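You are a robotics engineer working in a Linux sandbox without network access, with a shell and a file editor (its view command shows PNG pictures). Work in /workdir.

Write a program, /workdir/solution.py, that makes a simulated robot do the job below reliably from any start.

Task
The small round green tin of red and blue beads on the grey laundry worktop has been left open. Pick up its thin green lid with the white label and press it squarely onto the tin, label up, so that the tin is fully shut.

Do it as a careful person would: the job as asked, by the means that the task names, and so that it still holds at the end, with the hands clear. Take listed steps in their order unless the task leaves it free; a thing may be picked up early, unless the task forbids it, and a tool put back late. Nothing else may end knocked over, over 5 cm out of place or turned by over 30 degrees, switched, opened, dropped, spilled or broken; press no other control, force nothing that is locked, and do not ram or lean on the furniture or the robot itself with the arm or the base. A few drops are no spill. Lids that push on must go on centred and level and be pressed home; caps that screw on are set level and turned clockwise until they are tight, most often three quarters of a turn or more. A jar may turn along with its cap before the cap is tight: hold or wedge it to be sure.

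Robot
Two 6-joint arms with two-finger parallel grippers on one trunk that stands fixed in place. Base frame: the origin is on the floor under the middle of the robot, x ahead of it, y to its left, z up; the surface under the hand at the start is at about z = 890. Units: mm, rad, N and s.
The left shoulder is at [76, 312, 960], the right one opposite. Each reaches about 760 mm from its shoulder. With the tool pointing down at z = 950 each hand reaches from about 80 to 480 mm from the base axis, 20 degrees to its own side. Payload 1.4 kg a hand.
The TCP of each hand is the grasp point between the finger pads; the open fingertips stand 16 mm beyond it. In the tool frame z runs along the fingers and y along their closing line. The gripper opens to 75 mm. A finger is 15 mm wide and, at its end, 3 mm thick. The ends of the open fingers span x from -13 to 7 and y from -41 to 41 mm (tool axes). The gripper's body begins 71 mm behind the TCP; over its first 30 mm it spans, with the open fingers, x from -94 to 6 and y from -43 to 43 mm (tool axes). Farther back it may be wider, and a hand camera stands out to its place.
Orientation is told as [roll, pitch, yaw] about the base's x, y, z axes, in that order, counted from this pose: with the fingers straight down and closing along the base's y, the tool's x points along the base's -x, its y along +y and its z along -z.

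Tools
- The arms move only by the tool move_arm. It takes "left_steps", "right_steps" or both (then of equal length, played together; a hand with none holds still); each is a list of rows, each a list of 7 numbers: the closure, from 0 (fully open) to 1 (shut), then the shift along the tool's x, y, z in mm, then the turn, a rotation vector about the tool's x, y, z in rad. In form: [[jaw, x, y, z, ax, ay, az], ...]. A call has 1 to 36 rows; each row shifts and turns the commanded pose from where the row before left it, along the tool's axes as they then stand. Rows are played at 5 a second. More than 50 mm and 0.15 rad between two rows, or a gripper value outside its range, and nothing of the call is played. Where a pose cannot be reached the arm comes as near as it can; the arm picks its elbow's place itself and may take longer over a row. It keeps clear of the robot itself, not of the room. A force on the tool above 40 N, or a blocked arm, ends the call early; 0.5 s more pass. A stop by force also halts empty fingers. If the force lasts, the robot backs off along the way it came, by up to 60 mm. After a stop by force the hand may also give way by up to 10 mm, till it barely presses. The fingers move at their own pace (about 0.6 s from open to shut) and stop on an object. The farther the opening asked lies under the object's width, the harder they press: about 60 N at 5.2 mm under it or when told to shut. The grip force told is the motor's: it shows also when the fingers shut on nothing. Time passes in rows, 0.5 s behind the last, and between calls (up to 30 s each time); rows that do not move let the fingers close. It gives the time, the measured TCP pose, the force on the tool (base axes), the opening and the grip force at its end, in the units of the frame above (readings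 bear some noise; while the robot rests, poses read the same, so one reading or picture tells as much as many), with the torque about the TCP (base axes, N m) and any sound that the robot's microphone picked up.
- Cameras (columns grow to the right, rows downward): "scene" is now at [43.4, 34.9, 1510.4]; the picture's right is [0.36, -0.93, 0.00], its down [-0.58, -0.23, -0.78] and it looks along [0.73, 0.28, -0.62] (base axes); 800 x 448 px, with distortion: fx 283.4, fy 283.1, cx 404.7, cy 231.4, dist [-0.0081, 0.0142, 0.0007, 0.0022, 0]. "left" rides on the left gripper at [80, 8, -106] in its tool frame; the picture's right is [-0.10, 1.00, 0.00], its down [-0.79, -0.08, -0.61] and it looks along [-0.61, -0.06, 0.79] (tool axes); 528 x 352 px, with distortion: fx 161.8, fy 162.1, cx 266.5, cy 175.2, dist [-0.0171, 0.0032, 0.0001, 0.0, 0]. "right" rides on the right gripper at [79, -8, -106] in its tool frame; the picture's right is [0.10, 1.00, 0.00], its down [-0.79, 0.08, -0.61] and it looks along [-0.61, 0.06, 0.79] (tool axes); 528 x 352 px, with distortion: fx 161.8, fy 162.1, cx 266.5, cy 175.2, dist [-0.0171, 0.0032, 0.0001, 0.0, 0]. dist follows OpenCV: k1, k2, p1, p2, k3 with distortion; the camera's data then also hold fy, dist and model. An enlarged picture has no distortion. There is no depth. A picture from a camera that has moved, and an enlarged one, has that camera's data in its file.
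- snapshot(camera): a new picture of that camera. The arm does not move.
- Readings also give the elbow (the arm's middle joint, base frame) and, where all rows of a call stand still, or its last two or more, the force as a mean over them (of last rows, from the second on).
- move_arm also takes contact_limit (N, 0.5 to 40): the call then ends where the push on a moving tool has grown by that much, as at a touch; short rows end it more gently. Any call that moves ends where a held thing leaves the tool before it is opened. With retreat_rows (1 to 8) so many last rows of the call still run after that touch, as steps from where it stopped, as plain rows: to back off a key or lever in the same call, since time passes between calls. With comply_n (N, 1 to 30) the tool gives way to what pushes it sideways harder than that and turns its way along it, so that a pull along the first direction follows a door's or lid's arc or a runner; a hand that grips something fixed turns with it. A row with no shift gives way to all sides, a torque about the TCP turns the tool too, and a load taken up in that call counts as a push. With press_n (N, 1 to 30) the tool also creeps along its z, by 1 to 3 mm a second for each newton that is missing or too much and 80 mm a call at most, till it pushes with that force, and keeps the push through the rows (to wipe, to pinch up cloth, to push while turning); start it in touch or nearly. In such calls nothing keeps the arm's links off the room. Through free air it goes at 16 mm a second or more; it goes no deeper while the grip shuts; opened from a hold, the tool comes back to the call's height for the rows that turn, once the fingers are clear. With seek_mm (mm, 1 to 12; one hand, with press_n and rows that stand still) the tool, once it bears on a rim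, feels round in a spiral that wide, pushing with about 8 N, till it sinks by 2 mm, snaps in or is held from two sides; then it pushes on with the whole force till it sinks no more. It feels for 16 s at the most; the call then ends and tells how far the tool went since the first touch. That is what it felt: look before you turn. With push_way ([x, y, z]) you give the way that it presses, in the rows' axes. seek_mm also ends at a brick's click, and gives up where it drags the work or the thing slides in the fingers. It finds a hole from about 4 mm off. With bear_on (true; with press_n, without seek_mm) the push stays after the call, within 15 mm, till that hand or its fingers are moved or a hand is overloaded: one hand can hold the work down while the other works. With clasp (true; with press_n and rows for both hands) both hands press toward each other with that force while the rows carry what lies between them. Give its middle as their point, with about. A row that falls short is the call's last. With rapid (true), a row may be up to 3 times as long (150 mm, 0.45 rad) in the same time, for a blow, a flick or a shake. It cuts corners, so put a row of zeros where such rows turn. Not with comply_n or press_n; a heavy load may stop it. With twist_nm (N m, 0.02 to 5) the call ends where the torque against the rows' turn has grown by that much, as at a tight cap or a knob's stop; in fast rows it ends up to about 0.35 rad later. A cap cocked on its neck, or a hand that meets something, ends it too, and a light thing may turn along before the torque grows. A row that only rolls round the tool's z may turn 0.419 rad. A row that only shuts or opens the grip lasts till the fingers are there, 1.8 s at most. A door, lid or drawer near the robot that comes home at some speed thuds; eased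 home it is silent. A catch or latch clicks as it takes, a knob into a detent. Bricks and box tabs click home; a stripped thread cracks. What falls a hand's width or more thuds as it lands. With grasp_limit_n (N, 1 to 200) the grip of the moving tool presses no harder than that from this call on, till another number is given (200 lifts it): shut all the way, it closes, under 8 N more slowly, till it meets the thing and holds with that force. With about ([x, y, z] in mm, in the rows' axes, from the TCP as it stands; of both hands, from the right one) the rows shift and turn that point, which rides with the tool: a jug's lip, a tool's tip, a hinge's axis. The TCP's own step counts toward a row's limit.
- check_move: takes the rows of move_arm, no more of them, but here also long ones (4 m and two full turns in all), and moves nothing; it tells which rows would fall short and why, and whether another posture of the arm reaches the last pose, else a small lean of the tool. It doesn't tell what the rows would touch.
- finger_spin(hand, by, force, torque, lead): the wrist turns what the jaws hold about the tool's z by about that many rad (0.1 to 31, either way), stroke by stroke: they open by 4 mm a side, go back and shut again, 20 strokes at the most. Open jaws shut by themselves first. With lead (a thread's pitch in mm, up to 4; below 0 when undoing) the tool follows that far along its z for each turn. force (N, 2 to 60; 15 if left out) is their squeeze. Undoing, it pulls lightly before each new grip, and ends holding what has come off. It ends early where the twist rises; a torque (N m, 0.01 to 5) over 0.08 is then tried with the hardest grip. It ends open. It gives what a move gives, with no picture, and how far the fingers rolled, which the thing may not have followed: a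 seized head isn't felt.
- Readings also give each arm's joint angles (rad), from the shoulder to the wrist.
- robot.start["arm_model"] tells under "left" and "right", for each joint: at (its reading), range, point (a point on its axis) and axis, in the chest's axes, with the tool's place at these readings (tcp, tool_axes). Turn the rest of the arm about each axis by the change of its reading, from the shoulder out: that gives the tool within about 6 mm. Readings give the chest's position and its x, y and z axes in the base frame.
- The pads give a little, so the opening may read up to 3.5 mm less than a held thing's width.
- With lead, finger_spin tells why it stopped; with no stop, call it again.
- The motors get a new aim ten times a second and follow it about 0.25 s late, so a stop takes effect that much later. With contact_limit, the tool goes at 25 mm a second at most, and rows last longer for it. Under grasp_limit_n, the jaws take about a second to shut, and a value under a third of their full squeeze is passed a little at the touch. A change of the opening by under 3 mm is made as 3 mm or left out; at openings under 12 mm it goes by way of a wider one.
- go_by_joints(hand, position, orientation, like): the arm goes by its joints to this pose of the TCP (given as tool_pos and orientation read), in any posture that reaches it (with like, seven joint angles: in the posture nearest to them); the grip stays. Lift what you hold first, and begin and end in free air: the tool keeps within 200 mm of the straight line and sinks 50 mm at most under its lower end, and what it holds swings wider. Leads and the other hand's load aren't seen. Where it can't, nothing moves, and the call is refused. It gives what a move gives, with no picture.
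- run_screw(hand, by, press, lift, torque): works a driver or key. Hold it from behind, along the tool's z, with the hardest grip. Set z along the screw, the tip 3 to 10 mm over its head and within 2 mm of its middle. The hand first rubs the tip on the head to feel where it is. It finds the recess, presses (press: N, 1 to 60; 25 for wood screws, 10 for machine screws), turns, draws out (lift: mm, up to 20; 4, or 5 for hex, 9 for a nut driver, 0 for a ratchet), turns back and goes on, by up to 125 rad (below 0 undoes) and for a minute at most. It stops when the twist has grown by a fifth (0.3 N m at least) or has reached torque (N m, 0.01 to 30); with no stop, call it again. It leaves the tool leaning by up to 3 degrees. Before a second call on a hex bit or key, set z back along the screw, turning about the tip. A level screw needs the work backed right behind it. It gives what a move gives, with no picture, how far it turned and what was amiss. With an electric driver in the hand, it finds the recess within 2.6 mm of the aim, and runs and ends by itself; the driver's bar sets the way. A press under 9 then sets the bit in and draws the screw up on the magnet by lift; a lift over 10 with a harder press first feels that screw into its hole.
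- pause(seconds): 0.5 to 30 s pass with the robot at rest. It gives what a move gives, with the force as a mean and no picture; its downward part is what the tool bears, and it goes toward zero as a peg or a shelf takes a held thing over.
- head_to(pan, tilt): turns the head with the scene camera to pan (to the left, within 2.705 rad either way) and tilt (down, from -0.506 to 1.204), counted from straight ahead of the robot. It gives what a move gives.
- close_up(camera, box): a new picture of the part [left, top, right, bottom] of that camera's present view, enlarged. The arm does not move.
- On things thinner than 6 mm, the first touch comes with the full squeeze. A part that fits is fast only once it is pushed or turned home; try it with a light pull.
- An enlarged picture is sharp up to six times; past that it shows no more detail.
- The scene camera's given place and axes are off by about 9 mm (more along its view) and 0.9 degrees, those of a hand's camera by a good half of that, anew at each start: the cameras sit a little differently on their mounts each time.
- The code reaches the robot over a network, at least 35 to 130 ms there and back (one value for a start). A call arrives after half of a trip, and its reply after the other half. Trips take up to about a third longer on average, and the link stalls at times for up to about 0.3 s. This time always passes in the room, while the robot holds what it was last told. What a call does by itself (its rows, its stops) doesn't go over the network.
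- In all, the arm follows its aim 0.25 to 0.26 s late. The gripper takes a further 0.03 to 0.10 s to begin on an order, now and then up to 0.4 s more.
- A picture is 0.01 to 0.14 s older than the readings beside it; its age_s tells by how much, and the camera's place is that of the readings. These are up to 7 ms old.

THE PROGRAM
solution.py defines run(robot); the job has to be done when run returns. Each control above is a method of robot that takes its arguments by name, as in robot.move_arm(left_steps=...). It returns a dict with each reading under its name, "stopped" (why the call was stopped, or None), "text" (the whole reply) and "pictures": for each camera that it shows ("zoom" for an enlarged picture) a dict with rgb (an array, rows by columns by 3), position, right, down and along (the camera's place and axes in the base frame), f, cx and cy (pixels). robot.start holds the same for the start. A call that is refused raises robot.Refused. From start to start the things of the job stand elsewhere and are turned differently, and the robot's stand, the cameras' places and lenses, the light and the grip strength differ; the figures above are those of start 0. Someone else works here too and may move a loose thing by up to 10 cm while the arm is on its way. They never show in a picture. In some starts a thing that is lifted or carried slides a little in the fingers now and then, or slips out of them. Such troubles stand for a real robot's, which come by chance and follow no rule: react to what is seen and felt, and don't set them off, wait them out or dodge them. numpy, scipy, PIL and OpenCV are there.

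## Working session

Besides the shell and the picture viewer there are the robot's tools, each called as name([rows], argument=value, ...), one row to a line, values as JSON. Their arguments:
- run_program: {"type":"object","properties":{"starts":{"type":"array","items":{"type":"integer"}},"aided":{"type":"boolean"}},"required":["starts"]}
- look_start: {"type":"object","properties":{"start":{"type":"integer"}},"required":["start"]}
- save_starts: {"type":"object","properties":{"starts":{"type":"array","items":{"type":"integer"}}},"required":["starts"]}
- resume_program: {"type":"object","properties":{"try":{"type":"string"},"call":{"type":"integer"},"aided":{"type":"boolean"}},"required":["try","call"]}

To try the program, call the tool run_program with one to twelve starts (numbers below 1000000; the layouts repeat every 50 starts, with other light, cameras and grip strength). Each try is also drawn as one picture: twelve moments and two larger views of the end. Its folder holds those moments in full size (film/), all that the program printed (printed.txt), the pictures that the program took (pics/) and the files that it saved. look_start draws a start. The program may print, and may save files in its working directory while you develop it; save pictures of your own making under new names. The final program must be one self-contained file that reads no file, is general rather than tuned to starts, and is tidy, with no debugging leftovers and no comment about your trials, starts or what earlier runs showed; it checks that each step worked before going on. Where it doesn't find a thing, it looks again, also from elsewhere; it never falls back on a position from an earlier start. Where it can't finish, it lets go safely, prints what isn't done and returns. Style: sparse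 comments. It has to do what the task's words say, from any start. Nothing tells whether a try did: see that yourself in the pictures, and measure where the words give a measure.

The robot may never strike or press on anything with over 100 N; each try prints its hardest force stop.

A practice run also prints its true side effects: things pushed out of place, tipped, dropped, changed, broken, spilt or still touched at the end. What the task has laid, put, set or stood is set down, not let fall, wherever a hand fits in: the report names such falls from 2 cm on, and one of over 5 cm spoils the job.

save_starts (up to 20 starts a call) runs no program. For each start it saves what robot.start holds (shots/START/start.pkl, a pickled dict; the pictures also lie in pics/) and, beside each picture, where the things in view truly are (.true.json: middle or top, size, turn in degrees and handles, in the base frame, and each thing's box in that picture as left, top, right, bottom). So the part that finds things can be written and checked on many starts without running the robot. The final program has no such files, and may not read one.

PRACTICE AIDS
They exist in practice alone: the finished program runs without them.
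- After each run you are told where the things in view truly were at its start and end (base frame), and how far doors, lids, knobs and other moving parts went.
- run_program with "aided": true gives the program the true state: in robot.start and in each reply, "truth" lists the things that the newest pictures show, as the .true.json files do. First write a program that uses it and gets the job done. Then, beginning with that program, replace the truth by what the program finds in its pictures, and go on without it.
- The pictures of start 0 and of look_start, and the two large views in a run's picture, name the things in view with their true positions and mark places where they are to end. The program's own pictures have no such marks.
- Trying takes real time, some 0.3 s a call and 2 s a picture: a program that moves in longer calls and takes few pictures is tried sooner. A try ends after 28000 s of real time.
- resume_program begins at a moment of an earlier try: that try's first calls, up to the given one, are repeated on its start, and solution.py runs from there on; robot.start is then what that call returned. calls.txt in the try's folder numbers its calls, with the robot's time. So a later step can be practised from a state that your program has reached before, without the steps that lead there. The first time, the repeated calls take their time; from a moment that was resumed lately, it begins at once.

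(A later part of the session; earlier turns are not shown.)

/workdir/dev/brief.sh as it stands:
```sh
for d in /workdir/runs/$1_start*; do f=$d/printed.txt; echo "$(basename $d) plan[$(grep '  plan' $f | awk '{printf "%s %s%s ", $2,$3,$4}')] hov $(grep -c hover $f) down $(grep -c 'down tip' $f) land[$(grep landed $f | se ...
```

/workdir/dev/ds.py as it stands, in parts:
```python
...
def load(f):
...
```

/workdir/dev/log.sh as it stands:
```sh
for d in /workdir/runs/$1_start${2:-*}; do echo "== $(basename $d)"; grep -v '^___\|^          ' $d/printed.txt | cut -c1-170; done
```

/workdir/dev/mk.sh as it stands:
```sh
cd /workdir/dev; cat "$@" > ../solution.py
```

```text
truly, parts that move: washing machine power button slides from 0 (shut) to 2 (open) mm: -0 at the start, -0 to -0 on the way, -0 at the end; washing machine program dial turns from 0 (shut) to 315 (open) degrees: -0 at the start, -0 to -0 on the way, -0 at the end; washing machine start button slides from 0 (shut) to 2 (open) mm: -0 at the start, -0 to -0 on the way, -0 at the end; washing machine soap drawer slides from 0 (shut) to 200 (open) mm: 0 at the start, 0 to 0 on the way, 0 at the end; right laundry door turns from 0 (shut) to 90 (open) degrees: 0 at the start, 0 to 0 on the way, 0 at the end; washer water valve turns from 0 (shut) to 90 (open) degrees: 0 at the start, 0 to 0 on the way, 0 at the end
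1
The lid has snapped home and the tin is shut.
                                                                                                                                                                                                                                                                                                                                                                                                                                                                                                                                                                                                                                                                                                                                                                                                                                                                                                                                                                                                                                                                                                                                                                                                                                                                                                                                                                                                                                                                                                                                                                                                                                                                                                                                                                                                                                                                                                                                                                                                                                                                                                                                                                                                                                                                                                                                                                                                                                                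                                                                                                  .

start 64: the program ran to its end; ended at 83 s after 61 calls; force stops 0; side effects: none; picture: runs/040_start64/film.png
truly, at the start (base frame, mm): small notions tin middle [411.0, -103.0, 899.0], turned 72.0 degrees; thimble middle [517.0, -200.0, 900.0], turned 90.0 degrees; sock middle [547.0, 395.0, 895.0], its own corners (two of the hem, then the upper outer ends) [[699.0, 513.0, 899.0], [497.0, 470.0, 892.0], [432.0, 232.0, 893.0], [511.0, 218.0, 894.0]], the middle of its top edge [576.0, 438.0, 892.0], 100% lying open; notions tin lid middle [470.0, 70.0, 892.0], turned 90.0 degrees; washing machine power button middle [304.0, -250.0, 760.0], slid to -0.0 (shut 0.0, open 2.0); washing machine start button middle [304.0, -355.0, 760.0], slid to -0.0 (shut 0.0, open 2.0); washing machine soap drawer middle [387.0, 86.0, 770.0], slid to 0.0 (shut 0.0, open 200.0); laundry capsule middle [795.0, -183.0, 898.0], turned 151.0 degrees; laundry capsule middle [793.0, -122.0, 899.0], turned 131.0 degrees; washing machine program dial middle [296.0, -95.0, 776.0], turned to -0.0 degrees (shut 0.0, open 315.0); laundry capsule middle [800.0, -57.0, 898.0], turned 111.0 degrees; laundry capsule middle [793.0, 0.0, 899.0], turned 90.0 degrees
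truly, at the end (base frame, mm): small notions tin middle [412.0, -103.0, 899.0], turned 74.0 degrees; thimble middle [517.0, -200.0, 900.0], turned 90.0 degrees; notions tin lid middle [412.0, -103.0, 911.0], turned 77.0 degrees; sock middle [547.0, 395.0, 895.0], its own corners (two of the hem, then the upper outer ends) [[699.0, 513.0, 899.0], [497.0, 470.0, 892.0], [432.0, 232.0, 893.0], [511.0, 218.0, 894.0]], the middle of its top edge [576.0, 438.0, 892.0], 100% lying open; washing machine start button middle [304.0, -355.0, 760.0], slid to -0.0 (shut 0.0, open 2.0); washing machine power button middle [304.0, -250.0, 760.0], slid to -0.0 (shut 0.0, open 2.0); washing machine soap drawer middle [387.0, 86.0, 770.0], slid to 0.0 (shut 0.0, open 200.0); washing machine program dial middle [296.0, -95.0, 776.0], turned to -0.0 degrees (shut 0.0, open 315.0)
truly, parts that move: washing machine power button slides from 0 (shut) to 2 (open) mm: -0 at the start, -0 to -0 on the way, -0 at the end; washing machine start button slides from 0 (shut) to 2 (open) mm: -0 at the start, -0 to -0 on the way, -0 at the end; washing machine soap drawer slides from 0 (shut) to 200 (open) mm: 0 at the start, 0 to 0 on the way, 0 at the end; washing machine program dial turns from 0 (shut) to 315 (open) degrees: -0 at the start, -0 to -0 on the way, -0 at the end; washer water valve turns from 0 (shut) to 90 (open) degrees: 0 at the start, 0 to 0 on the way, 0 at the end
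9
The lid has snapped home and the tin is shut.
                                                                                                                                                                                                                                                                                                                                                                                                                                                                                                                                                                                                                                                                                                                                                                                                                                                                                                                                                                                                                                                                                                                                                                                                                                                                                                                                                                                                                                                                                                                                                                                                                                                                                                                                                                                                                                                                                                                                                                                                                                                                                                                                                                                                                                                                                                                                                                                                                                                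                                                                                                  .

start 65: the program ran to its end; ended at 86 s after 64 calls; force stops 0; side effects: none; picture: runs/040_start65/film.png
truly, at the start (base frame, mm): small notions tin middle [478.0, -112.0, 899.0], turned -62.0 degrees; washing machine power button middle [354.0, -250.0, 760.0], slid to -0.0 (shut 0.0, open 2.0); washing machine start button middle [354.0, -355.0, 760.0], slid to -0.0 (shut 0.0, open 2.0); washing machine program dial middle [346.0, -95.0, 776.0], turned to -0.0 degrees (shut 0.0, open 315.0); washing machine soap drawer middle [437.0, 86.0, 770.0], slid to 0.0 (shut 0.0, open 200.0); thimble middle [567.0, -200.0, 900.0], turned 90.0 degrees; sock middle [597.0, 395.0, 895.0], its own corners (two of the hem, then the upper outer ends) [[749.0, 513.0, 899.0], [547.0, 470.0, 892.0], [482.0, 232.0, 893.0], [561.0, 218.0, 894.0]], the middle of its top edge [626.0, 438.0, 892.0], 100% lying open; notions tin lid middle [520.0, 70.0, 892.0], turned 90.0 degrees
truly, at the end (base frame, mm): small notions tin middle [477.0, -109.0, 899.0], turned -61.0 degrees; washing machine power button middle [354.0, -250.0, 760.0], slid to -0.0 (shut 0.0, open 2.0); washing machine start button middle [354.0, -355.0, 760.0], slid to -0.0 (shut 0.0, open 2.0); washing machine program dial middle [346.0, -95.0, 776.0], turned to -0.0 degrees (shut 0.0, open 315.0); notions tin lid middle [477.0, -109.0, 911.0], turned 72.0 degrees; thimble middle [567.0, -200.0, 900.0], turned 90.0 degrees; sock middle [597.0, 395.0, 895.0], its own corners (two of the hem, then the upper outer ends) [[749.0, 513.0, 899.0], [547.0, 470.0, 892.0], [482.0, 232.0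, 893.0], [561.0, 218.0, 894.0]], the middle of its top edge [626.0, 438.0, 892.0], 100% lying open; washing machine soap drawer middle [437.0, 86.0, 770.0], slid to 0.0 (shut 0.0, open 200.0)
truly, parts that move: washing machine power button slides from 0 (shut) to 2 (open) mm: -0 at the start, -0 to -0 on the way, -0 at the end; washing machine start button slides from 0 (shut) to 2 (open) mm: -0 at the start, -0 to -0 on the way, -0 at the end; washing machine program dial turns from 0 (shut) to 315 (open) degrees: -0 at the start, -0 to -0 on the way, -0 at the end; washing machine soap drawer slides from 0 (shut) to 200 (open) mm: 0 at the start, 0 to 0 on the way, 0 at the end; washer water valve turns from 0 (shut) to 90 (open) degrees: 0 at the start, 0 to 0 on the way, 0 at the end
2
The lid has snapped home and the tin is shut.
                                                                                                                                                                                                                                                                                                                                                                                                                                                                                                                                                                                                                                                                                                                                                                                                                                                                                                                                                                                                                                                                                                                                                                                                                                                                                                                                                                                                                                                                                                                                                                                                           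                                                                                                                                                                                                                                                                                                                                                                                                                                                                                                                                                                                                                                                                                                                                                                                                                                                                                                                                       .

start 66: the program ran to its end; ended at 66 s after 61 calls; force stops 0; side effects: none; picture: runs/040_start66/film.png
truly, at the start (base frame, mm): small notions tin middle [601.0, -95.0, 899.0], turned 148.0 degrees; washing machine start button middle [354.0, -355.0, 760.0], slid to -0.0 (shut 0.0, open 2.0); washing machine power button middle [354.0, -250.0, 760.0], slid to -0.0 (shut 0.0, open 2.0); washing machine program dial middle [346.0, -95.0, 776.0], turned to -0.0 degrees (shut 0.0, open 315.0); washing machine soap drawer middle [437.0, 86.0, 770.0], slid to 0.0 (shut 0.0, open 200.0); thimble middle [567.0, -200.0, 900.0], turned 90.0 degrees; sock middle [597.0, 395.0, 895.0], its own corners (two of the hem, then the upper outer ends) [[749.0, 513.0, 899.0], [547.0, 470.0, 892.0], [482.0, 232.0, 893.0], [561.0, 218.0, 894.0]], the middle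 of its top edge [626.0, 438.0, 892.0], 100% lying open; notions tin lid middle [520.0, 70.0, 892.0], turned 90.0 degrees
truly, at the end (base frame, mm): small notions tin middle [601.0, -94.0, 899.0], turned 148.0 degrees; washing machine soap drawer middle [437.0, 86.0, 770.0], slid to 0.0 (shut 0.0, open 200.0); thimble middle [567.0, -200.0, 900.0], turned 90.0 degrees; sock middle [597.0, 395.0, 895.0], its own corners (two of the hem, then the upper outer ends) [[749.0, 513.0, 899.0], [547.0, 470.0, 892.0], [482.0, 232.0, 893.0], [561.0, 218.0, 894.0]], the middle of its top edge [626.0, 438.0, 892.0], 100% lying open; washing machine start button middle [354.0, -355.0, 760.0], slid to -0.0 (shut 0.0, open 2.0); washing machine power button middle [354.0, -250.0, 760.0], slid to -0.0 (shut 0.0, open 2.0); washing machine program dial middle [346.0, -95.0, 776.0], turned to -0.0 degrees (shut 0.0, open 315.0); notions tin lid middle [601.0, -94.0, 911.0], turned 72.0 degrees
truly, parts that move: washing machine start button slides from 0 (shut) to 2 (open) mm: -0 at the start, -0 to -0 on the way, -0 at the end; washing machine power button slides from 0 (shut) to 2 (open) mm: -0 at the start, -0 to -0 on the way, -0 at the end; washing machine program dial turns from 0 (shut) to 315 (open) degrees: -0 at the start, -0 to -0 on the way, -0 at the end; washing machine soap drawer slides from 0 (shut) to 200 (open) mm: 0 at the start, 0 to 0 on the way, 0 at the end; washer water valve turns from 0 (shut) to 90 (open) degrees: 0 at the start, 0 to 0 on the way, 0 at the end
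3
The lid has snapped home and the tin is shut.
                                                                                                                                                                                                                                                                                                                                                                                                                                                                                                                                                                                                                                                                                                                                                                                                                                                                                                                                                                                                                                                                                                                                                                                                                                                                                                                                                                                                                                                                                                                                                                                                                                                                                                                                                                                                                                                                                                                                                                                                                                                                                                                                                                                                                                                                                                                                                                                                                                                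                                                                                                  .

start 67: the program ran to its end; ended at 88 s after 72 calls; force stops 0; side effects: none; picture: runs/040_start67/film.png
truly, at the start (base frame, mm): small notions tin middle [479.0, -84.0, 899.0], turned -167.0 degrees; washing machine power button middle [354.0, -250.0, 760.0], slid to -0.0 (shut 0.0, open 2.0); washing machine start button middle [354.0, -355.0, 760.0], slid to -0.0 (shut 0.0, open 2.0); washing machine program dial middle [346.0, -95.0, 776.0], turned to -0.0 degrees (shut 0.0, open 315.0); washing machine soap drawer middle [437.0, 86.0, 770.0], slid to 0.0 (shut 0.0, open 200.0); thimble middle [567.0, -200.0, 900.0], turned 90.0 degrees; sock middle [597.0, 395.0, 895.0], its own corners (two of the hem, then the upper outer ends) [[749.0, 513.0, 899.0], [547.0, 470.0, 892.0], [482.0, 232.0, 893.0], [561.0, 218.0, 894.0]], the middle of its top edge [626.0, 438.0, 892.0], 100% lying open; notions tin lid middle [520.0, 70.0, 892.0], turned 90.0 degrees
truly, at the end (base frame, mm): small notions tin middle [475.0, -83.0, 899.0], turned -167.0 degrees; washing machine power button middle [354.0, -250.0, 760.0], slid to -0.0 (shut 0.0, open 2.0); washing machine start button middle [354.0, -355.0, 760.0], slid to -0.0 (shut 0.0, open 2.0); washing machine program dial middle [346.0, -95.0, 776.0], turned to -0.0 degrees (shut 0.0, open 315.0); notions tin lid middle [475.0, -83.0, 911.0], turned 74.0 degrees; thimble middle [567.0, -200.0, 900.0], turned 90.0 degrees; sock middle [597.0, 395.0, 895.0], its own corners (two of the hem, then the upper outer ends) [[749.0, 513.0, 899.0], [547.0, 470.0, 892.0], [482.0, 232.0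, 893.0], [561.0, 218.0, 894.0]], the middle of its top edge [626.0, 438.0, 892.0], 100% lying open; washing machine soap drawer middle [437.0, 86.0, 770.0], slid to 0.0 (shut 0.0, open 200.0)
truly, parts that move: washing machine power button slides from 0 (shut) to 2 (open) mm: -0 at the start, -0 to -0 on the way, -0 at the end; washing machine start button slides from 0 (shut) to 2 (open) mm: -0 at the start, -0 to -0 on the way, -0 at the end; washing machine program dial turns from 0 (shut) to 315 (open) degrees: -0 at the start, -0 to -0 on the way, -0 at the end; washing machine soap drawer slides from 0 (shut) to 200 (open) mm: 0 at the start, 0 to 0 on the way, 0 at the end; washer water valve turns from 0 (shut) to 90 (open) degrees: 0 at the start, 0 to 0 on the way, 0 at the end
2
The lid has snapped home and the tin is shut.
                                                                                                                                                                                                                                                                                                                                                                                                                                                                                                                                                                                                                                                                                                                                                                                                                                                                                                                                                                                                                                                                                                                                                                                                                                                                                                                                                                                                                                                                                                                                                                                                           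                                                                                                                                                                                                                                                                                                                                                                                                                                                                                                                                                                                                                                                                                                                                                                                                                                                                                                                                       .

start 68: the program ran to its end; ended at 97 s after 72 calls; force stops 0; side effects: none; picture: runs/040_start68/film.png
truly, at the start (base frame, mm): small notions tin middle [656.0, -198.0, 899.0], turned 50.0 degrees; sock middle [547.0, 295.0, 895.0], its own corners (two of the hem, then the upper outer ends) [[699.0, 413.0, 899.0], [497.0, 370.0, 892.0], [432.0, 132.0, 893.0], [511.0, 118.0, 894.0]], the middle of its top edge [576.0, 338.0, 892.0], 100% lying open; washing machine start button middle [304.0, -455.0, 760.0], slid to -0.0 (shut 0.0, open 2.0); washing machine power button middle [304.0, -350.0, 760.0], slid to -0.0 (shut 0.0, open 2.0); thimble middle [517.0, -300.0, 900.0], turned 90.0 degrees; washing machine program dial middle [296.0, -195.0, 776.0], turned to -0.0 degrees (shut 0.0, open 315.0); notions tin lid middle [470.0, -30.0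, 892.0], turned 90.0 degrees; washing machine soap drawer middle [387.0, -14.0, 770.0], slid to 0.0 (shut 0.0, open 200.0)
truly, at the end (base frame, mm): small notions tin middle [661.0, -197.0, 899.0], turned 50.0 degrees; thimble middle [517.0, -300.0, 900.0], turned 90.0 degrees; sock middle [547.0, 295.0, 895.0], its own corners (two of the hem, then the upper outer ends) [[699.0, 413.0, 899.0], [497.0, 370.0, 892.0], [432.0, 132.0, 893.0], [511.0, 118.0, 894.0]], the middle of its top edge [576.0, 338.0, 892.0], 100% lying open; washing machine power button middle [304.0, -350.0, 760.0], slid to -0.0 (shut 0.0, open 2.0); washing machine program dial middle [296.0, -195.0, 776.0], turned to -0.0 degrees (shut 0.0, open 315.0); washing machine start button middle [304.0, -455.0, 760.0], slid to -0.0 (shut 0.0, open 2.0); notions tin lid middle [661.0, -197.0, 911.0], turned 66.0 degrees; washing machine soap drawer middle [387.0, -14.0, 770.0], slid to 0.0 (shut 0.0, open 200.0)
truly, parts that move: washing machine start button slides from 0 (shut) to 2 (open) mm: -0 at the start, -0 to -0 on the way, -0 at the end; washing machine power button slides from 0 (shut) to 2 (open) mm: -0 at the start, -0 to -0 on the way, -0 at the end; washing machine program dial turns from 0 (shut) to 315 (open) degrees: -0 at the start, -0 to -0 on the way, -0 at the end; washing machine soap drawer slides from 0 (shut) to 200 (open) mm: 0 at the start, 0 to 0 on the way, 0 at the end; washer water valve turns from 0 (shut) to 90 (open) degrees: 0 at the start, 0 to 0 on the way, 0 at the end
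5
The lid has snapped home and the tin is shut.
                                                                                                                                                                                                                                                                                                                                                                                                                                                                                                                                                                                                                                                                                                                                                                                                                                                                                                                                                                                                                                                                                                                                                                                                                                                                                                                                                                                                                                                                                                                                                                                                                                                                                                                                                                                                                                                                                                                                                                                                                                                                                                                                                                                                                                                                                                                                                                                                                                                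                                                                                                  .

start 69: the program ran to its end; ended at 190 s after 175 calls; force stops 0; side effects: none; picture: runs/040_start69/film.png
truly, at the start (base frame, mm): small notions tin middle [656.0, -87.0, 899.0], turned 92.0 degrees; washing machine start button middle [454.0, -305.0, 760.0], slid to -0.0 (shut 0.0, open 2.0); washing machine power button middle [454.0, -200.0, 760.0], slid to -0.0 (shut 0.0, open 2.0); washing machine soap drawer middle [537.0, 136.0, 770.0], slid to 0.0 (shut 0.0, open 200.0); washing machine program dial middle [446.0, -45.0, 776.0], turned to -0.0 degrees (shut 0.0, open 315.0); notions tin lid middle [620.0, 120.0, 892.0], turned 90.0 degrees; thimble middle [667.0, -150.0, 900.0], turned 90.0 degrees; sock middle [697.0, 445.0, 895.0], its own corners (two of the hem, then the upper outer ends) [[849.0, 563.0, 899.0], [647.0, 520.0, 892.0], [582.0, 282.0, 893.0], [661.0, 268.0, 894.0]], the middle of its top edge [726.0, 488.0, 892.0], 100% lying open
truly, at the end (base frame, mm): small notions tin middle [656.0, -86.0, 899.0], turned 92.0 degrees; washing machine start button middle [454.0, -305.0, 760.0], slid to -0.0 (shut 0.0, open 2.0); washing machine power button middle [454.0, -200.0, 760.0], slid to -0.0 (shut 0.0, open 2.0); sock middle [697.0, 445.0, 895.0], its own corners (two of the hem, then the upper outer ends) [[849.0, 563.0, 899.0], [647.0, 520.0, 892.0], [582.0, 282.0, 893.0], [661.0, 268.0, 894.0]], the middle of its top edge [726.0, 488.0, 892.0], 100% lying open; washing machine soap drawer middle [537.0, 136.0, 770.0], slid to 0.0 (shut 0.0, open 200.0); thimble middle [667.0, -150.0, 900.0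], turned 90.0 degrees; washing machine program dial middle [446.0, -45.0, 776.0], turned to -0.0 degrees (shut 0.0, open 315.0); notions tin lid middle [656.0, -86.0, 911.0], turned 59.0 degrees
truly, parts that move: washing machine start button slides from 0 (shut) to 2 (open) mm: -0 at the start, -0 to -0 on the way, -0 at the end; washing machine power button slides from 0 (shut) to 2 (open) mm: -0 at the start, -0 to -0 on the way, -0 at the end; washing machine soap drawer slides from 0 (shut) to 200 (open) mm: 0 at the start, 0 to 0 on the way, 0 at the end; washing machine program dial turns from 0 (shut) to 315 (open) degrees: -0 at the start, -0 to -0 on the way, -0 at the end; washer water valve turns from 0 (shut) to 90 (open) degrees: 0 at the start, 0 to 0 on the way, 0 at the end
8
The lid has snapped home and the tin is shut.
                                                                                                                                                                                                                                                                                                                                                                                                                                                                                                                                                                                                                                                                                                                                                                                                                                                                                                                                                                                                                                                                                                                                                                                                                                                                                                                                                                                                                                                                                                                                                                                                        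                                                                                                                                                                                                                                                                                                                                                                                                                                                                                                                                                                                                                                                                                                                                                                                                                                                                                                                                          .

start 70: the program ran to its end; ended at 74 s after 61 calls; force stops 0; side effects: none; picture: runs/040_start70/film.png
truly, at the start (base frame, mm): small notions tin middle [535.0, -110.0, 899.0], turned -136.0 degrees; thimble middle [517.0, -250.0, 900.0], turned 90.0 degrees; sock middle [547.0, 345.0, 895.0], its own corners (two of the hem, then the upper outer ends) [[699.0, 463.0, 899.0], [497.0, 420.0, 892.0], [432.0, 182.0, 893.0], [511.0, 168.0, 894.0]], the middle of its top edge [576.0, 388.0, 892.0], 100% lying open; washing machine power button middle [304.0, -300.0, 760.0], slid to -0.0 (shut 0.0, open 2.0); laundry capsule middle [795.0, -233.0, 898.0], turned 151.0 degrees; washing machine start button middle [304.0, -405.0, 760.0], slid to -0.0 (shut 0.0, open 2.0); laundry capsule middle [793.0, -172.0, 899.0], turned 131.0 degrees;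 notions tin lid middle [470.0, 20.0, 892.0], turned 90.0 degrees; washing machine program dial middle [296.0, -145.0, 776.0], turned to -0.0 degrees (shut 0.0, open 315.0); washing machine soap drawer middle [387.0, 36.0, 770.0], slid to 0.0 (shut 0.0, open 200.0); laundry capsule middle [800.0, -107.0, 898.0], turned 111.0 degrees; laundry capsule middle [793.0, -50.0, 899.0], turned 90.0 degrees
truly, at the end (base frame, mm): small notions tin middle [536.0, -110.0, 899.0], turned -136.0 degrees; thimble middle [517.0, -250.0, 900.0], turned 90.0 degrees; sock middle [547.0, 345.0, 895.0], its own corners (two of the hem, then the upper outer ends) [[699.0, 463.0, 899.0], [497.0, 420.0, 892.0], [432.0, 182.0, 893.0], [511.0, 168.0, 894.0]], the middle of its top edge [576.0, 388.0, 892.0], 100% lying open; washing machine power button middle [304.0, -300.0, 760.0], slid to -0.0 (shut 0.0, open 2.0); washing machine start button middle [304.0, -405.0, 760.0], slid to -0.0 (shut 0.0, open 2.0); notions tin lid middle [536.0, -110.0, 911.0], turned 73.0 degrees; washing machine program dial middle [296.0, -145.0, 776.0], turned to -0.0 degrees (shut 0.0, open 315.0); washing machine soap drawer middle [387.0, 36.0, 770.0], slid to 0.0 (shut 0.0, open 200.0)
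truly, parts that move: washing machine power button slides from 0 (shut) to 2 (open) mm: -0 at the start, -0 to -0 on the way, -0 at the end; washing machine start button slides from 0 (shut) to 2 (open) mm: -0 at the start, -0 to -0 on the way, -0 at the end; washing machine program dial turns from 0 (shut) to 315 (open) degrees: -0 at the start, -0 to -0 on the way, -0 at the end; washing machine soap drawer slides from 0 (shut) to 200 (open) mm: 0 at the start, 0 to 0 on the way, 0 at the end; washer water valve turns from 0 (shut) to 90 (open) degrees: 0 at the start, 0 to 0 on the way, 0 at the end
3
The lid has snapped home and the tin is shut.
                                                                                                                                                                                                                                                                                                                                                                                                                                                                                                                                                                                                                                                                                                                                                                                                                                                                                                                                                                                                                                                                                                                                                                                                                                                                                                                                                                                                                                                                                                                                                                                                                                                                                                                                                                                                            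                                                                                                                                                                                                                                                                                                                                                                                                                                                                                                                                                                                                                                                                                                                                      .
```

```bash
cd /workdir/dev; sh brief.sh 040; sh log.sh 040 63 | cut -c1-190
```

```text
040_start59 plan[left [28.0.] right [33.0.] ] hov 8 down 7 land[[ 0.   0.2 -1.5] 0.77  ] press[17 ] along 0.5 side 0.0 w -0.1 tilt 0.1 0.78
Starting over: a pose is out of the left arm's reach.
040_start60 plan[right [28.0.] ] hov 5 down 2 land[[-0.5  0.  -0.8] 0.87  ] press[17 22 26 ] along -0.3 side 0.0 w 0.1 tilt 0.5 0.99
040_start61 plan[left [41.0.] ] hov 10 down 3 land[[ 0.5  0.2 -1.6] 0.59  ] press[17 ] along 1.4 side 0.1 w -0.4 tilt 0.4 0.87
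040_start62 plan[left [43.0.] ] hov 11 down 3 land[[ 0.6  0.1 -1.7] 0.63  ] press[17 22 ] along 0.8 side 0.0 w -0.2 tilt 0.1 0.89
040_start63 plan[right [45.0.] left [42.0.] ] hov 9 down 7 land[[ 0.5 -0.1 -1.5] 0.6  ] press[17 ] along 1.1 side 0.2 w -0.3 tilt 0.5 0.91
Starting over: a pose is out of the right arm's reach.
   drawn [-35.9  14.2  -0.3]
040_start64 plan[right [28.0.] ] hov 4 down 3 land[[ 0.4  0.3 -1.3] 0.82  ] press[17 22 26 30 ] along 0.6 side -0.0 w -0.1 tilt 0.3 0.89
040_start65 plan[left [33.0.] ] hov 7 down 3 land[[ 0.3  0.3 -1.8] 0.83  ] press[17 22 26 ] along 0.3 side -0.0 w -0.0 tilt 0.2 0.92
040_start66 plan[right [35.0.] ] hov 6 down 3 land[[-0.8  0.  -1.2] 0.88  ] press[17 ] along 0.0 side 0.0 w 0.0 tilt 0.2 0.93
040_start67 plan[left [32.0.] ] hov 10 down 3 land[[-0.7  0.  -0.9] 0.73  ] press[17 22 26 ] along 1.2 side 0.1 w -0.3 tilt 0.5 0.92
040_start68 plan[right [39.0.] ] hov 8 down 4 land[[-0.1 -0.2 -1.3] 0.63  ] press[17 22 26 30 ] along 0.6 side -0.0 w -0.1 tilt 0.1 0.95
   # 83.6 stopped in row 14 (right hand): the arm was blocked; the commanded pose is now the measured one
040_start69 plan[left [48.0.] right [45.0.] ] hov 12 down 6 land[[ 0.   0.1 -1.4] 0.69  ] press[17 22 ] along 1.2 side 0.1 w -0.4 tilt 0.7 0.88
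   tin not seen 0.11
Starting over: a pose is out of the left arm's reach.
Starting over: a pose is out of the right arm's reach.
040_start70 plan[right [28.0.] ] hov 7 down 3 land[[-0.6  0.2 -0.9] 0.89  ] press[17 22 26 ] along -0.5 side -0.0 w 0.2 tilt 0.6 0.93
== 040_start63
  scene lid [566. -17. 895.] 0.0 0.87
  scene tin [634. -24. 908.] 0.0 0.9
  mount [-6.1  1.   1.5]
  mount [-6.1  1.   1.6]
  plan right [45.  0.] lid [577. -38. 896.] tin [648. -49. 909.]
    hover [11.4 14.5] h 38.7 askew 3.6 sh 0.93 elbow 1.32 gap [  8.1  14.5 -38.7] 
    hover [0.3 1.8] h 15.6 askew 0.2 sh 0.93 elbow 1.34 gap [ -1.3   1.9 -15.6] 
    hover [0.6 0.4] h 15.3 askew 0.4 sh 0.92 elbow 1.34 gap [ -1.    0.4 -15.3] 
   down tip-lid [ 1.6 -0.1 -1.5] n [0.1 0. ] z 899.1 sh 0.92 w 67.0 0.1 F [-4.7 -1.7 -0.2]
   down tip-lid [ 2.1 -0.1 -3. ] n [0.1 0. ] z 899.4 sh 0.88 w 67.0 0.0 F [ 0.8 -0.8  1.6]
   down tip-lid [ 1.7 -0.1 -3.9] n [0.2 0. ] z 899.0 sh 0.88 w 67.0 0.0 F [-3.  -2.1  2.2]
   down tip-lid [ 1.7 -0.1 -3.9] n [0.2 0. ] z 898.9 sh 0.88 w 67.0 0.2 F [-3.6 -1.6  3. ]
   hold tip-lid [ 1.8 -0.1 -3.9] n [0.  0.1] z 898.9 sh 0.86 w 58.5 32.4
   hold tip-lid [ 2.1 -0.1 -3.8] n [-3.   0.1] z 929.9 sh 0.79 w 58.7 33.3
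    hover [73.1 76. ] h 14.0 askew 8.9 sh 0.95 elbow 0.76 gap [ 72.4  76.1 -14. ] 
Starting over: a pose is out of the right arm's reach.
   seated? along 105.8 side 49.0 w 5.0 tilt 1.6 0.83
  set down at [540.   6. 899.]
  scene lid [540.  13. 895.] 0.0 0.87
  scene tin [661.  64. 908.] 0.0 0.91
  mount [-3.1  1.8 -6.2]
  mount [-3.   1.8 -6.4]
   draw [200.4  41.1 -61.5] [48. 14.] 0.73 [670.  47. 908.]
   draw [ -2.1   4.6 -33.8] [48.  50.7] 0.7 [671.  52. 912.]
   draw [ -3.3   2.1 -17.4] [48.  49.9] 0.84 [670.  52. 912.]
   tin held 54.5 [ -0.6  -4.3 -10.2]
   drawn [-35.9  14.2  -0.3]
  scene lid [540.  13. 895.] 0.0 0.87
  scene tin [627.  75. 908.] 0.0 0.91
  plan left [42.  0.] lid [544.  -1. 896.] tin [635.  61. 909.]
    hover [11.6 -0.7] h 39.1 askew 2.9 sh 0.93 elbow 1.3 gap [  8.4  -0.8 -39.1] 
    hover [ 0.9 -0.5] h 12.5 askew 0.3 sh 0.94 elbow 1.32 gap [ -0.4  -0.5 -12.5] 
   down tip-lid [ 0.9  0.1 -1.4] n [ 0.1 -0. ] z 898.8 sh 0.94 w 65.5 0.1 F [-4.7  2.9 -0.2]
   down tip-lid [ 0.6  0.1 -3.8] n [0. 0.] z 898.7 sh 0.93 w 65.5 0.1 F [-2.4  1.2  1. ]
   down tip-lid [ 0.7  0.1 -3.8] n [ 0. -0.] z 898.7 sh 0.93 w 65.5 0.1 F [-0.5  0.7  1.9]
   hold tip-lid [ 0.3 -0.1 -3.8] n [ 0.2 -0. ] z 898.6 sh 0.87 w 57.4 32.1
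   hold tip-lid [ 0.4 -0.1 -3.8] n [-3.4  0. ] z 932.5 sh 0.84 w 57.4 32.9
    hover [-1.5  1.8] h 15.3 askew 0.4 sh 0.92 elbow 0.78 gap [ -2.4   1.8 -15.3] 
    hover [2.2 0.4] h 11.5 askew 0.4 sh 0.94 elbow 0.81 gap [  1.6   0.4 -11.5] 
    hover [0.3 0.3] h 17.8 askew 0.3 sh 0.94 elbow 0.79 gap [ -0.7   0.3 -17.8] 
   lean 0.0 pitch 42.3 tin [636.  64. 912.]
   hold tip-lid [ 0.2 -0.1 -3.8] n [-0.2  0.1] z 917.9 sh 0.90 w 57.4 32.9
    landed [ 0.5 -0.1 -1.5] 0.6 
   # 171.9 heard: snap
      press 17 lead [ 0.    0.13  0.08  0.23 -0.    0.  ] dq [ 0  1  1  1  1 -2] True
   seated? along 1.1 side 0.2 w -0.3 tilt 0.5 0.91
The lid has snapped home and the tin is shut.
```

View /workdir/runs/040_start63/film.png

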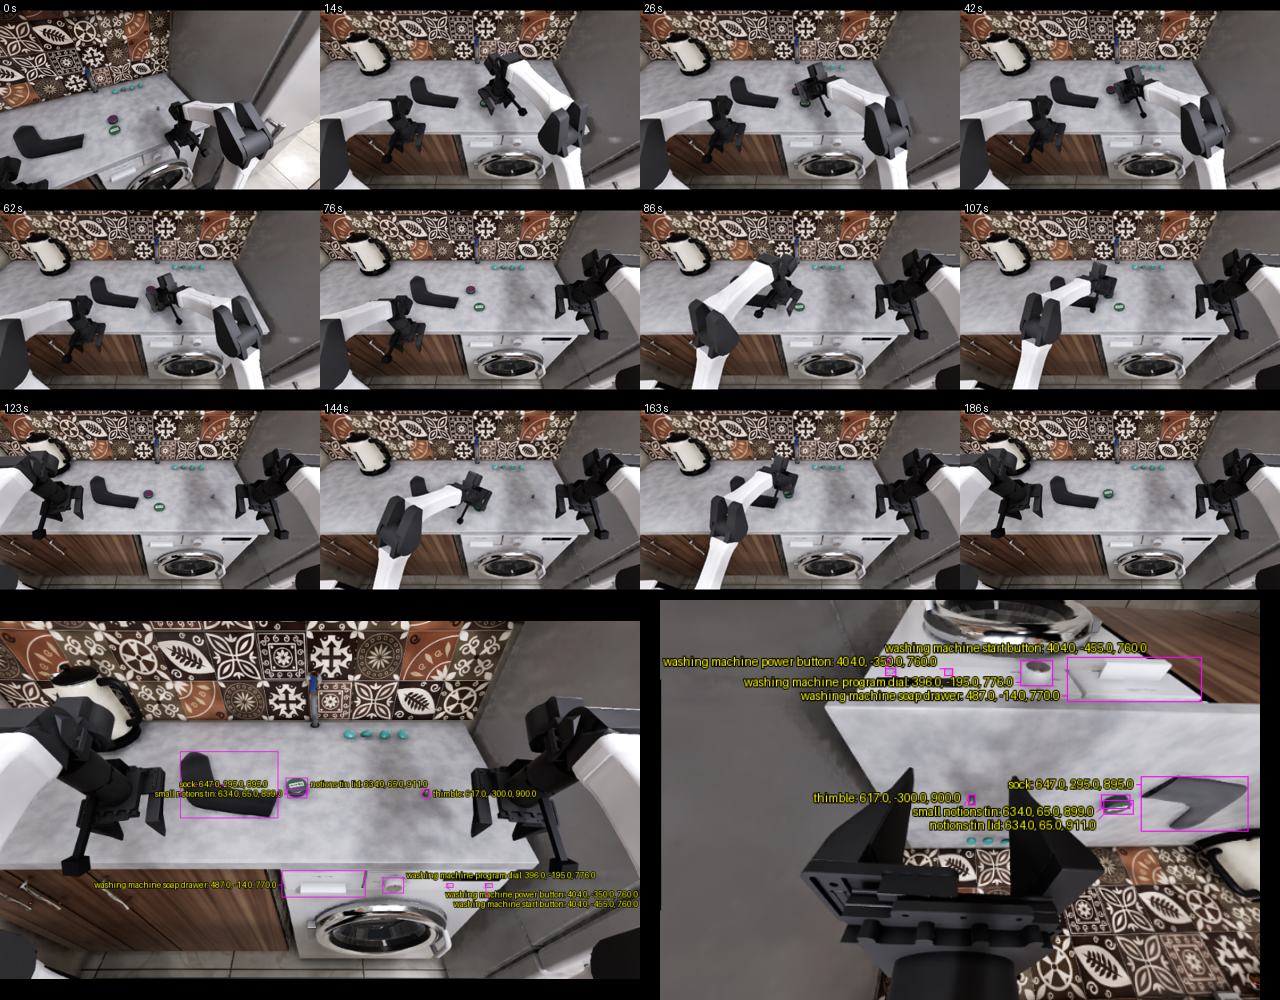

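```bash
cd /workdir/runs/040_start63; ls; ls film; head -c 1500 calls.txt; cd /workdir/dev; cat > an25.py <<'E'
import pickle,glob,sys,numpy as np
for f in sorted(glob.glob(f'/workdir/runs/{sys.argv[1]}/m*.pkl')):
    d=pickle.load(open(f,'rb'))
    c=d['camera']; s=d['seen']
    print(f[-8:-4], d['clock'], d['kind'], None if s is None else (c[0]@s[1]+c[1]).round(1), round(d['share'],2), d['jaw'])
E
python an25.py 040_start63; python - <<'E'
import pickle,glob
f=sorted(glob.glob('/workdir/shots/*/start.pkl'))[0]
s=pickle.load(open(f,'rb')); print(s['arm_model']['left']['point'], s['chest position'])
E
```

```text
calls.txt
film
film.png
m001.pkl
m002.pkl
m003.pkl
m004.pkl
m005.pkl
m006.pkl
m007.pkl
m008.pkl
m009.pkl
m010.pkl
m011.pkl
m012.pkl
m013.pkl
m014.pkl
m015.pkl
m016.pkl
m017.pkl
m018.pkl
m019.pkl
m020.pkl
m021.pkl
m022.pkl
m023.pkl
m024.pkl
m025.pkl
m026.pkl
m027.pkl
m028.pkl
m029.pkl
m030.pkl
m031.pkl
m032.pkl
m033.pkl
m034.pkl
m035.pkl
m036.pkl
m037.pkl
m038.pkl
m039.pkl
m040.pkl
m041.pkl
pics
printed.txt
solution.py
00_0s.png
01_14s.png
02_26s.png
03_42s.png
04_62s.png
05_76s.png
06_86s.png
07_107s.png
08_123s.png
09_144s.png
10_163s.png
11_186s.png
1 1.5 s head_to
2 1.6 s snapshot
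3 2.2 s close_up
4 2.6 s close_up
5 9.1 s move_arm
6 10.2 s pause
7 13.3 s move_arm
8 14.4 s pause
9 14.5 s close_up
10 15.8 s move_arm
11 16.9 s pause
12 17.0 s close_up
13 17.4 s snapshot
14 17.6 s close_up
15 17.9 s snapshot
16 18.0 s close_up
17 19.7 s move_arm
18 20.8 s pause
19 20.9 s snapshot
20 21.1 s close_up
21 21.3 s snapshot
22 21.5 s close_up
23 25.6 s move_arm
24 26.7 s pause
25 26.8 s close_up
26 28.4 s move_arm
27 29.5 s pause
28 29.6 s close_up
29 30.6 s move_arm
30 30.7 s close_up
31 31.8 s move_arm
32 33.4 s move_arm
33 33.5 s close_up
34 34.6 s move_arm
35 34.7 s close_up
36 35.8 s move_arm
37 36.0 s close_up
38 37.0 s move_arm
39 37.2 s close_up
40 38.6 s move_arm
41 38.8 s close_up
42 40.7 s move_arm
43 41.8 s pause
44 41.9 s close_up
45 44.2 s move_arm
46 45.3 s pause
47 45.5 s close_up
48 46.4 s close_up
49 49.8 s move_arm
50 50.9 s pause
51 52.3 s move_arm
52 53.5 s pause
53 54.7 s move_arm
54 55.8 s pause
55 58.4 s move_arm
56 59.5 s pause
57 60.7 s pause
58 61.7 s move_arm
59 63.1 s move_arm
60 64.2 s pause
61 65.9 s move_arm
62 67.0 s pause
63 68.1 s pause
64 68.9 s move_arm
65 73.2 s move_arm
66 74.3 s pause
67 75.4 s head_to
68 75.5 s snapshot
69 75.8 s close_up
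70 76.1 s close_up
71 80.8 s move_arm
72 81.9 s pause
73 85.1 s move_arm
74 86.3 s pause
75 86.4 s close_up
76 87.6 s move_arm
77 88.8 s pause
78 88.9 s close_up
79 89.2 s snapshot
80 89.3 s close_up
81 89.7 s snapshot
82 89.9 s close_up
83 94.5 s move_armm001 16.9 lid [572.3 -33.8 898.9] 0.91 0.0
m002 16.9 tin None 0.15 0.0
m003 20.8 lid [577.1 -37.7 895.6] 0.93 0.0
m004 20.8 tin [648.1 -48.7 909. ] 0.94 0.0
m005 26.7 lid [570.5 -22.9 899.6] 0.93 0.0
m006 29.5 lid [570.  -23.5 899.4] 0.93 0.0
m007 30.6 lid [570.3 -24.1 899.7] 0.92 0.0
m008 33.4 lid [570.1 -24.2 899.1] 0.92 0.11
m009 34.6 lid [570.  -24.  899.4] 0.88 0.11
m010 35.8 lid [570.  -24.2 899. ] 0.88 0.11
m011 37.0 lid [570.1 -24.4 898.9] 0.88 0.11
m012 38.6 lid [570.6 -23.8 898.9] 0.86 1.0
m013 41.8 lid [573.5 -23.  929.9] 0.79 1.0
m014 45.3 lid [650.1 -47.6 933.6] 0.8 1.0
m015 45.3 tin [674.7  54.5 912.7] 0.95 1.0
m016 45.3 tin [683.8  62.6 909.8] 0.83 1.0
m017 88.8 lid [543.8  -2.1 896.5] 0.95 0.0
m018 88.8 tin [670.   46.6 908.1] 0.73 0.0
m019 95.6 tin [671.6  52.4 912.3] 0.7 0.0
m020 99.0 tin [670.2  51.4 912.4] 0.84 0.0
m021 129.4 lid [542.1  -4.8 894.9] 0.94 0.0
m022 129.4 tin None 0.0 0.0
m023 132.4 lid [ 5.441e+02 -8.000e-01  8.958e+02] 0.96 0.0
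m024 132.4 tin [635.3  61.4 908.6] 0.7 0.0
m025 137.7 lid [545.   -2.9 899.8] 0.93 0.0
m026 140.8 lid [544.2  -3.5 898.9] 0.94 0.0
m027 143.3 lid [544.6  -3.3 898.8] 0.94 0.11
m028 144.5 lid [544.8  -3.  898.7] 0.93 0.11
m029 145.7 lid [545.   -2.7 898.7] 0.93 0.11
m030 147.2 lid [545.4  -2.8 898.6] 0.87 1.0
m031 151.7 lid [548.5  -4.7 932.5] 0.84 1.0
m032 155.5 lid [637.1  61.6 933.6] 0.83 1.0
m033 155.5 tin [635.6  64.2 911.2] 0.92 1.0
m034 157.1 lid [634.1  64.5 930.5] 0.81 1.0
m035 157.1 tin [635.7  64.3 912. ] 0.94 1.0
m036 159.7 lid [636.   63.1 936.7] 0.86 1.0
m037 159.7 tin [635.5  63.7 912. ] 0.94 1.0
m038 163.4 lid [635.5  62.6 917.9] 0.9 1.0
m039 163.4 tin [636.   62.3 910.9] 0.6 1.0
m040 175.3 lid [635.3  62.1 918.1] 0.94 0.0
m041 175.3 tin [636.2  61.9 911.8] 0.91 0.0
[[60.0, 300.0, -40.9], [76.2, 311.8, 0.0], [76.2, 311.8, 0.0], [81.2, 315.4, 263.9], [280.6, 461.3, 314.7], [312.7, 484.8, 240.9], [280.7, 461.8, 205.4]] [-0.1, -0.1, 960.1]
```

```bash
cd /workdir/dev; sh log.sh 040 69 | cut -c1-170;  sh log.sh 040 68 | cut -c1-170 | tail -14; grep -l drawn ../runs/*/printed.txt
```

```text
== 040_start69
  scene lid [600. 115. 896.] 1.0 0.88
  scene tin [626. -89. 908.] 1.0 0.92
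  mount [-3.6  3.6  2.1]
  mount [-3.6  3.6  2.1]
  scene tin [626. -89. 908.] 1.0 0.93
  plan left [48.  0.] lid [618. 107. 897.] tin [626. -89. 908.]
    hover [10.4 12.1] h 36.1 askew 2.8 sh 0.94 elbow 1.42 gap [  7.6  12.2 -36.1] 
    hover [0.3 4.5] h 20.0 askew 0.2 sh 0.96 elbow 1.43 gap [ -1.5   4.6 -20. ] 
    hover [ 0.6 -0. ] h 15.5 askew 0.3 sh 0.96 elbow 1.43 gap [ -0.8  -0.  -15.5] 
   down tip-lid [-1.   0.4 -1.9] n [0.  0.1] z 903.0 sh 0.88 w 67.1 0.0 F [-3.6  1.2  1.3]
   down tip-lid [-1.1  0.5 -4. ] n [0. 0.] z 903.1 sh 0.86 w 67.1 0.5 F [-7.5  2.2 -0.2]
   down tip-lid [-0.8  0.5 -4. ] n [-0.1  0.2] z 902.6 sh 0.86 w 67.1 0.1 F [-12.4   3.7   1.7]
   hold tip-lid [-2.2 -0.  -4. ] n [ 0.  -0.2] z 903.4 sh 0.81 w 57.3 31.2
   hold tip-lid [-2.1  0.  -4.1] n [-2.5 -0.3] z 929.9 sh 0.75 w 57.3 31.5
   tin not seen 0.11
    hover [27.7 11. ] h 7.5 askew 2.7 sh 0.76 elbow 0.64 gap [27.4 11.  -7.5] 
Starting over: a pose is out of the left arm's reach.
   seated? along 29.8 side 11.2 w -10.1 tilt 5.3 0.85
  set down at [531.  -2. 903.]
  scene lid [509.   2. 896.] 1.0 0.84
  scene tin [626. -89. 908.] 1.0 0.92
  mount [-2.1  3.4  7.7]
  mount None
  mount [-2.1  3.4  7.6]
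Starting over: a pose is out of the right arm's reach.
  scene lid [509.   2. 896.] 1.0 0.83
  scene tin [626. -89. 908.] 1.0 0.92
  plan right [45.  0.] lid [534.  -4. 894.] tin [657. -98. 907.]
    hover [13.2  2.2] h 44.8 askew 3.6 sh 0.97 elbow 1.4 gap [  8.9   2.2 -44.8] 
    hover [-0.4  1.7] h 13.9 askew 0.6 sh 0.93 elbow 1.41 gap [ -2.1   1.7 -13.9] 
    hover [0.9 1.7] h 12.9 askew 1.0 sh 0.93 elbow 1.41 gap [ -0.7   1.7 -12.9] 
    hover [-4.1 -0.2] h 22.6 askew 1.1 sh 0.93 elbow 1.39 gap [ -6.6  -0.2 -22.6] 
    hover [ 0.5 -0.7] h 14.1 askew 1.2 sh 0.93 elbow 1.41 gap [ -1.2  -0.7 -14.1] 
   down tip-lid [-2.   0.9 -3. ] n [0.1 0.1] z 891.3 sh 0.93 w 67.1 0.0 F [-6.7 -3.7  0.8]
   down tip-lid [-1.9  0.9 -3.4] n [0.1 0.1] z 891.2 sh 0.92 w 67.1 0.0 F [-3.3 -1.3  1.1]
   down tip-lid [-1.7  0.9 -3.5] n [0.1 0.1] z 891.0 sh 0.92 w 67.1 0.1 F [-6.7 -5.1  1. ]
   hold tip-lid [-1.7 -0.2 -3.5] n [0.1 0.1] z 891.0 sh 0.89 w 58.5 31.2
   hold tip-lid [-1.8 -0.2 -3.5] n [-3.5  0.1] z 926.9 sh 0.85 w 58.5 30.6
    hover [7.3 9.3] h 17.6 askew 1.3 sh 0.83 elbow 0.69 gap [  6.2   9.4 -17.6] 
    hover [0.6 5.3] h 16.4 askew 0.5 sh 0.85 elbow 0.65 gap [ -0.5   5.4 -16.4] 
    hover [ 0.2 -0. ] h 16.9 askew 0.1 sh 0.88 elbow 0.62 gap [ -0.9  -0.  -16.9] 
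   lean 0.0 pitch 44.4 tin [660. -84. 904.]
   hold tip-lid [-1.9 -0.1 -3.5] n [-0. -0.] z 910.5 sh 0.71 w 58.5 30.6
    landed [ 0.   0.1 -1.4] 0.69 
      press 17 lead [ 0.    0.13  0.08  0.24 -0.    0.  ] dq [ 0  2  0 -5  2  3] False
   # 175.6 heard: snap
      press 22 lead [ 0.    0.17  0.11  0.31 -0.    0.  ] dq [ 0  3 12 -5  1  2] True
   seated? along 1.2 side 0.1 w -0.4 tilt 0.7 0.88
The lid has snapped home and the tin is shut.
    hover [-2.1  0. ] h 18.1 askew 0.4 sh 0.94 elbow 0.62 gap [ -3.3   0.  -18.1] 
    hover [ 1.6 -0.2] h 7.7 askew 0.2 sh 0.88 elbow 0.66 gap [ 1.1 -0.2 -7.7] 
    hover [-0.  -0.2] h 12.3 askew 0.1 sh 0.93 elbow 0.64 gap [ -0.9  -0.2 -12.3] 
   lean 0.0 pitch 39.2 tin [ 659. -200.  904.]
   hold tip-lid [ 2.1  0.2 -3.8] n [-0.2  0.1] z 911.1 sh 0.85 w 57.9 31.7
    landed [-0.1 -0.2 -1.3] 0.63 
      press 17 lead [ 0.    0.12  0.08  0.2   0.01 -0.  ] dq [  0   1 -13  13  -1   1] False
      press 22 lead [ 0.    0.16  0.1   0.25  0.01 -0.  ] dq [ 0  4 -6  3 -2  0] False
      press 26 lead [ 0.    0.19  0.12  0.3   0.01 -0.  ] dq [  0  -4  11 -12  -2   0] False
   # 83.6 heard: snap
   # 83.6 stopped in row 14 (right hand): the arm was blocked; the commanded pose is now the measured one
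      press 30 lead [-0.    0.22  0.13  0.31  0.01 -0.  ] dq [ -1   7   1 -21  -2  -1] True
   seated? along 0.6 side -0.0 w -0.1 tilt 0.1 0.95
The lid has snapped home and the tin is shut.
../runs/030_start13/printed.txt
../runs/030_start8/printed.txt
../runs/040_start63/printed.txt
```

```bash
cd /workdir/runs/040_start63; python - <<'E'
from PIL import Image
import glob
fs=sorted(glob.glob('film/*.png'))[1:9]
ims=[Image.open(f) for f in fs]; print(ims[0].size)
W,H=ims[0].size
out=Image.new('RGB',(4*400,2*320))
for i,im in enumerate(ims):
    out.paste(im.crop((int(W*.35),int(H*.25),int(W*.62),int(H*.635))).resize((400,320),Image.LANCZOS),((i%4)*400,(i//4)*320))
out.save('/workdir/pics/a.png')
E
ls pics | head -40; grep -n "shove\|drawn" ../030_start13/printed.txt ../030_start8/printed.txt
```

```text
(640, 400)
000_left.json
000_left.png
000_right.json
000_right.png
000_scene.json
000_scene.png
002_scene.json
002_scene.png
003_zoom.json
003_zoom.png
004_zoom.json
004_zoom.png
011_zoom.json
011_zoom.png
014_zoom.json
014_zoom.png
015_right.json
015_right.png
016_zoom.json
016_zoom.png
017_right.json
017_right.png
018_zoom.json
018_zoom.png
022_right.json
022_right.png
023_zoom.json
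023_zoom.png
024_right.json
024_right.png
025_zoom.json
025_zoom.png
029_zoom.json
029_zoom.png
032_zoom.json
032_zoom.png
035_zoom.json
035_zoom.png
038_zoom.json
038_zoom.png
../030_start13/printed.txt:59:   drawn [-33.5 -15.2   0.3]
../030_start8/printed.txt:66:   drawn [-32.4  14.6   0.4]
```

View /workdir/pics/a.png

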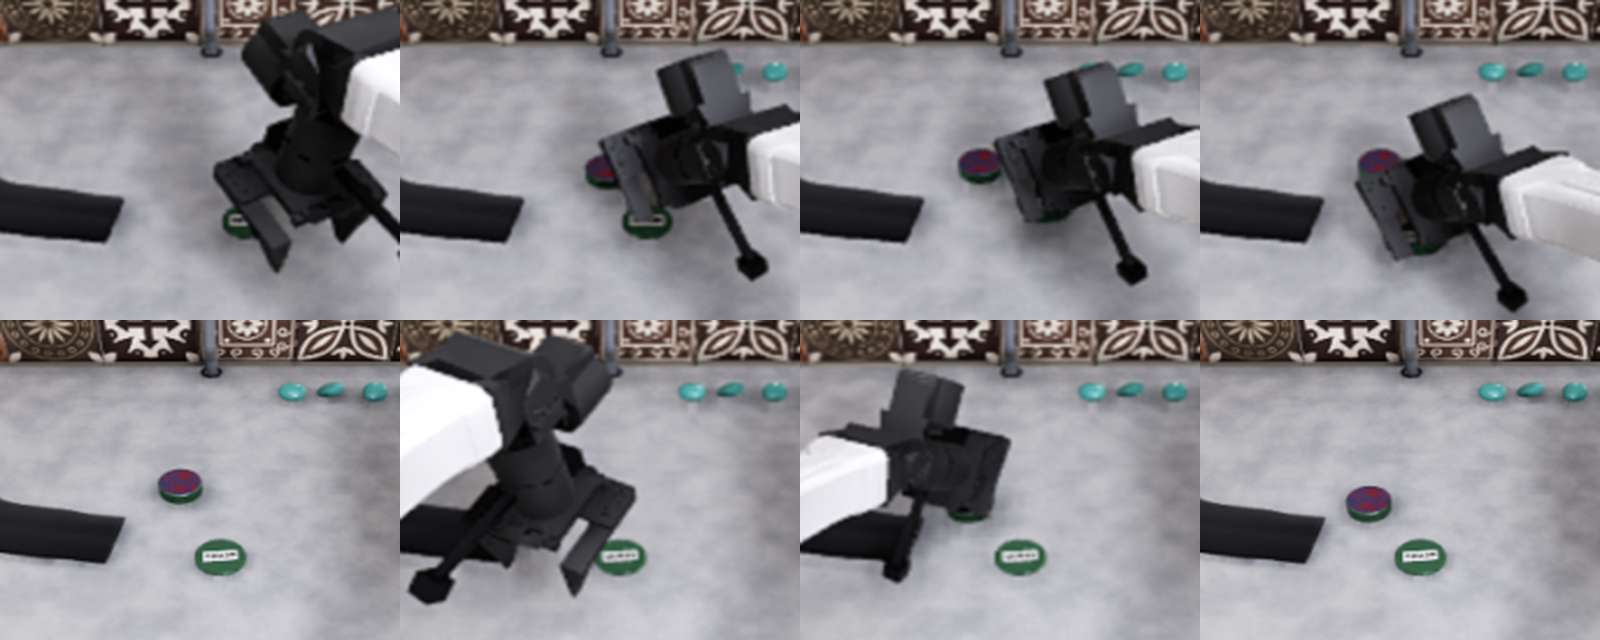

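```bash
cd /workdir/dev; cat > x12.py <<'E'


def run(robot):
    print(sorted(robot.start))
    robot.pause(seconds=1)
E
sh mk.sh p1_vision.py p2_arm.py p3_job.py x12.py
```

```text
(no output)
```

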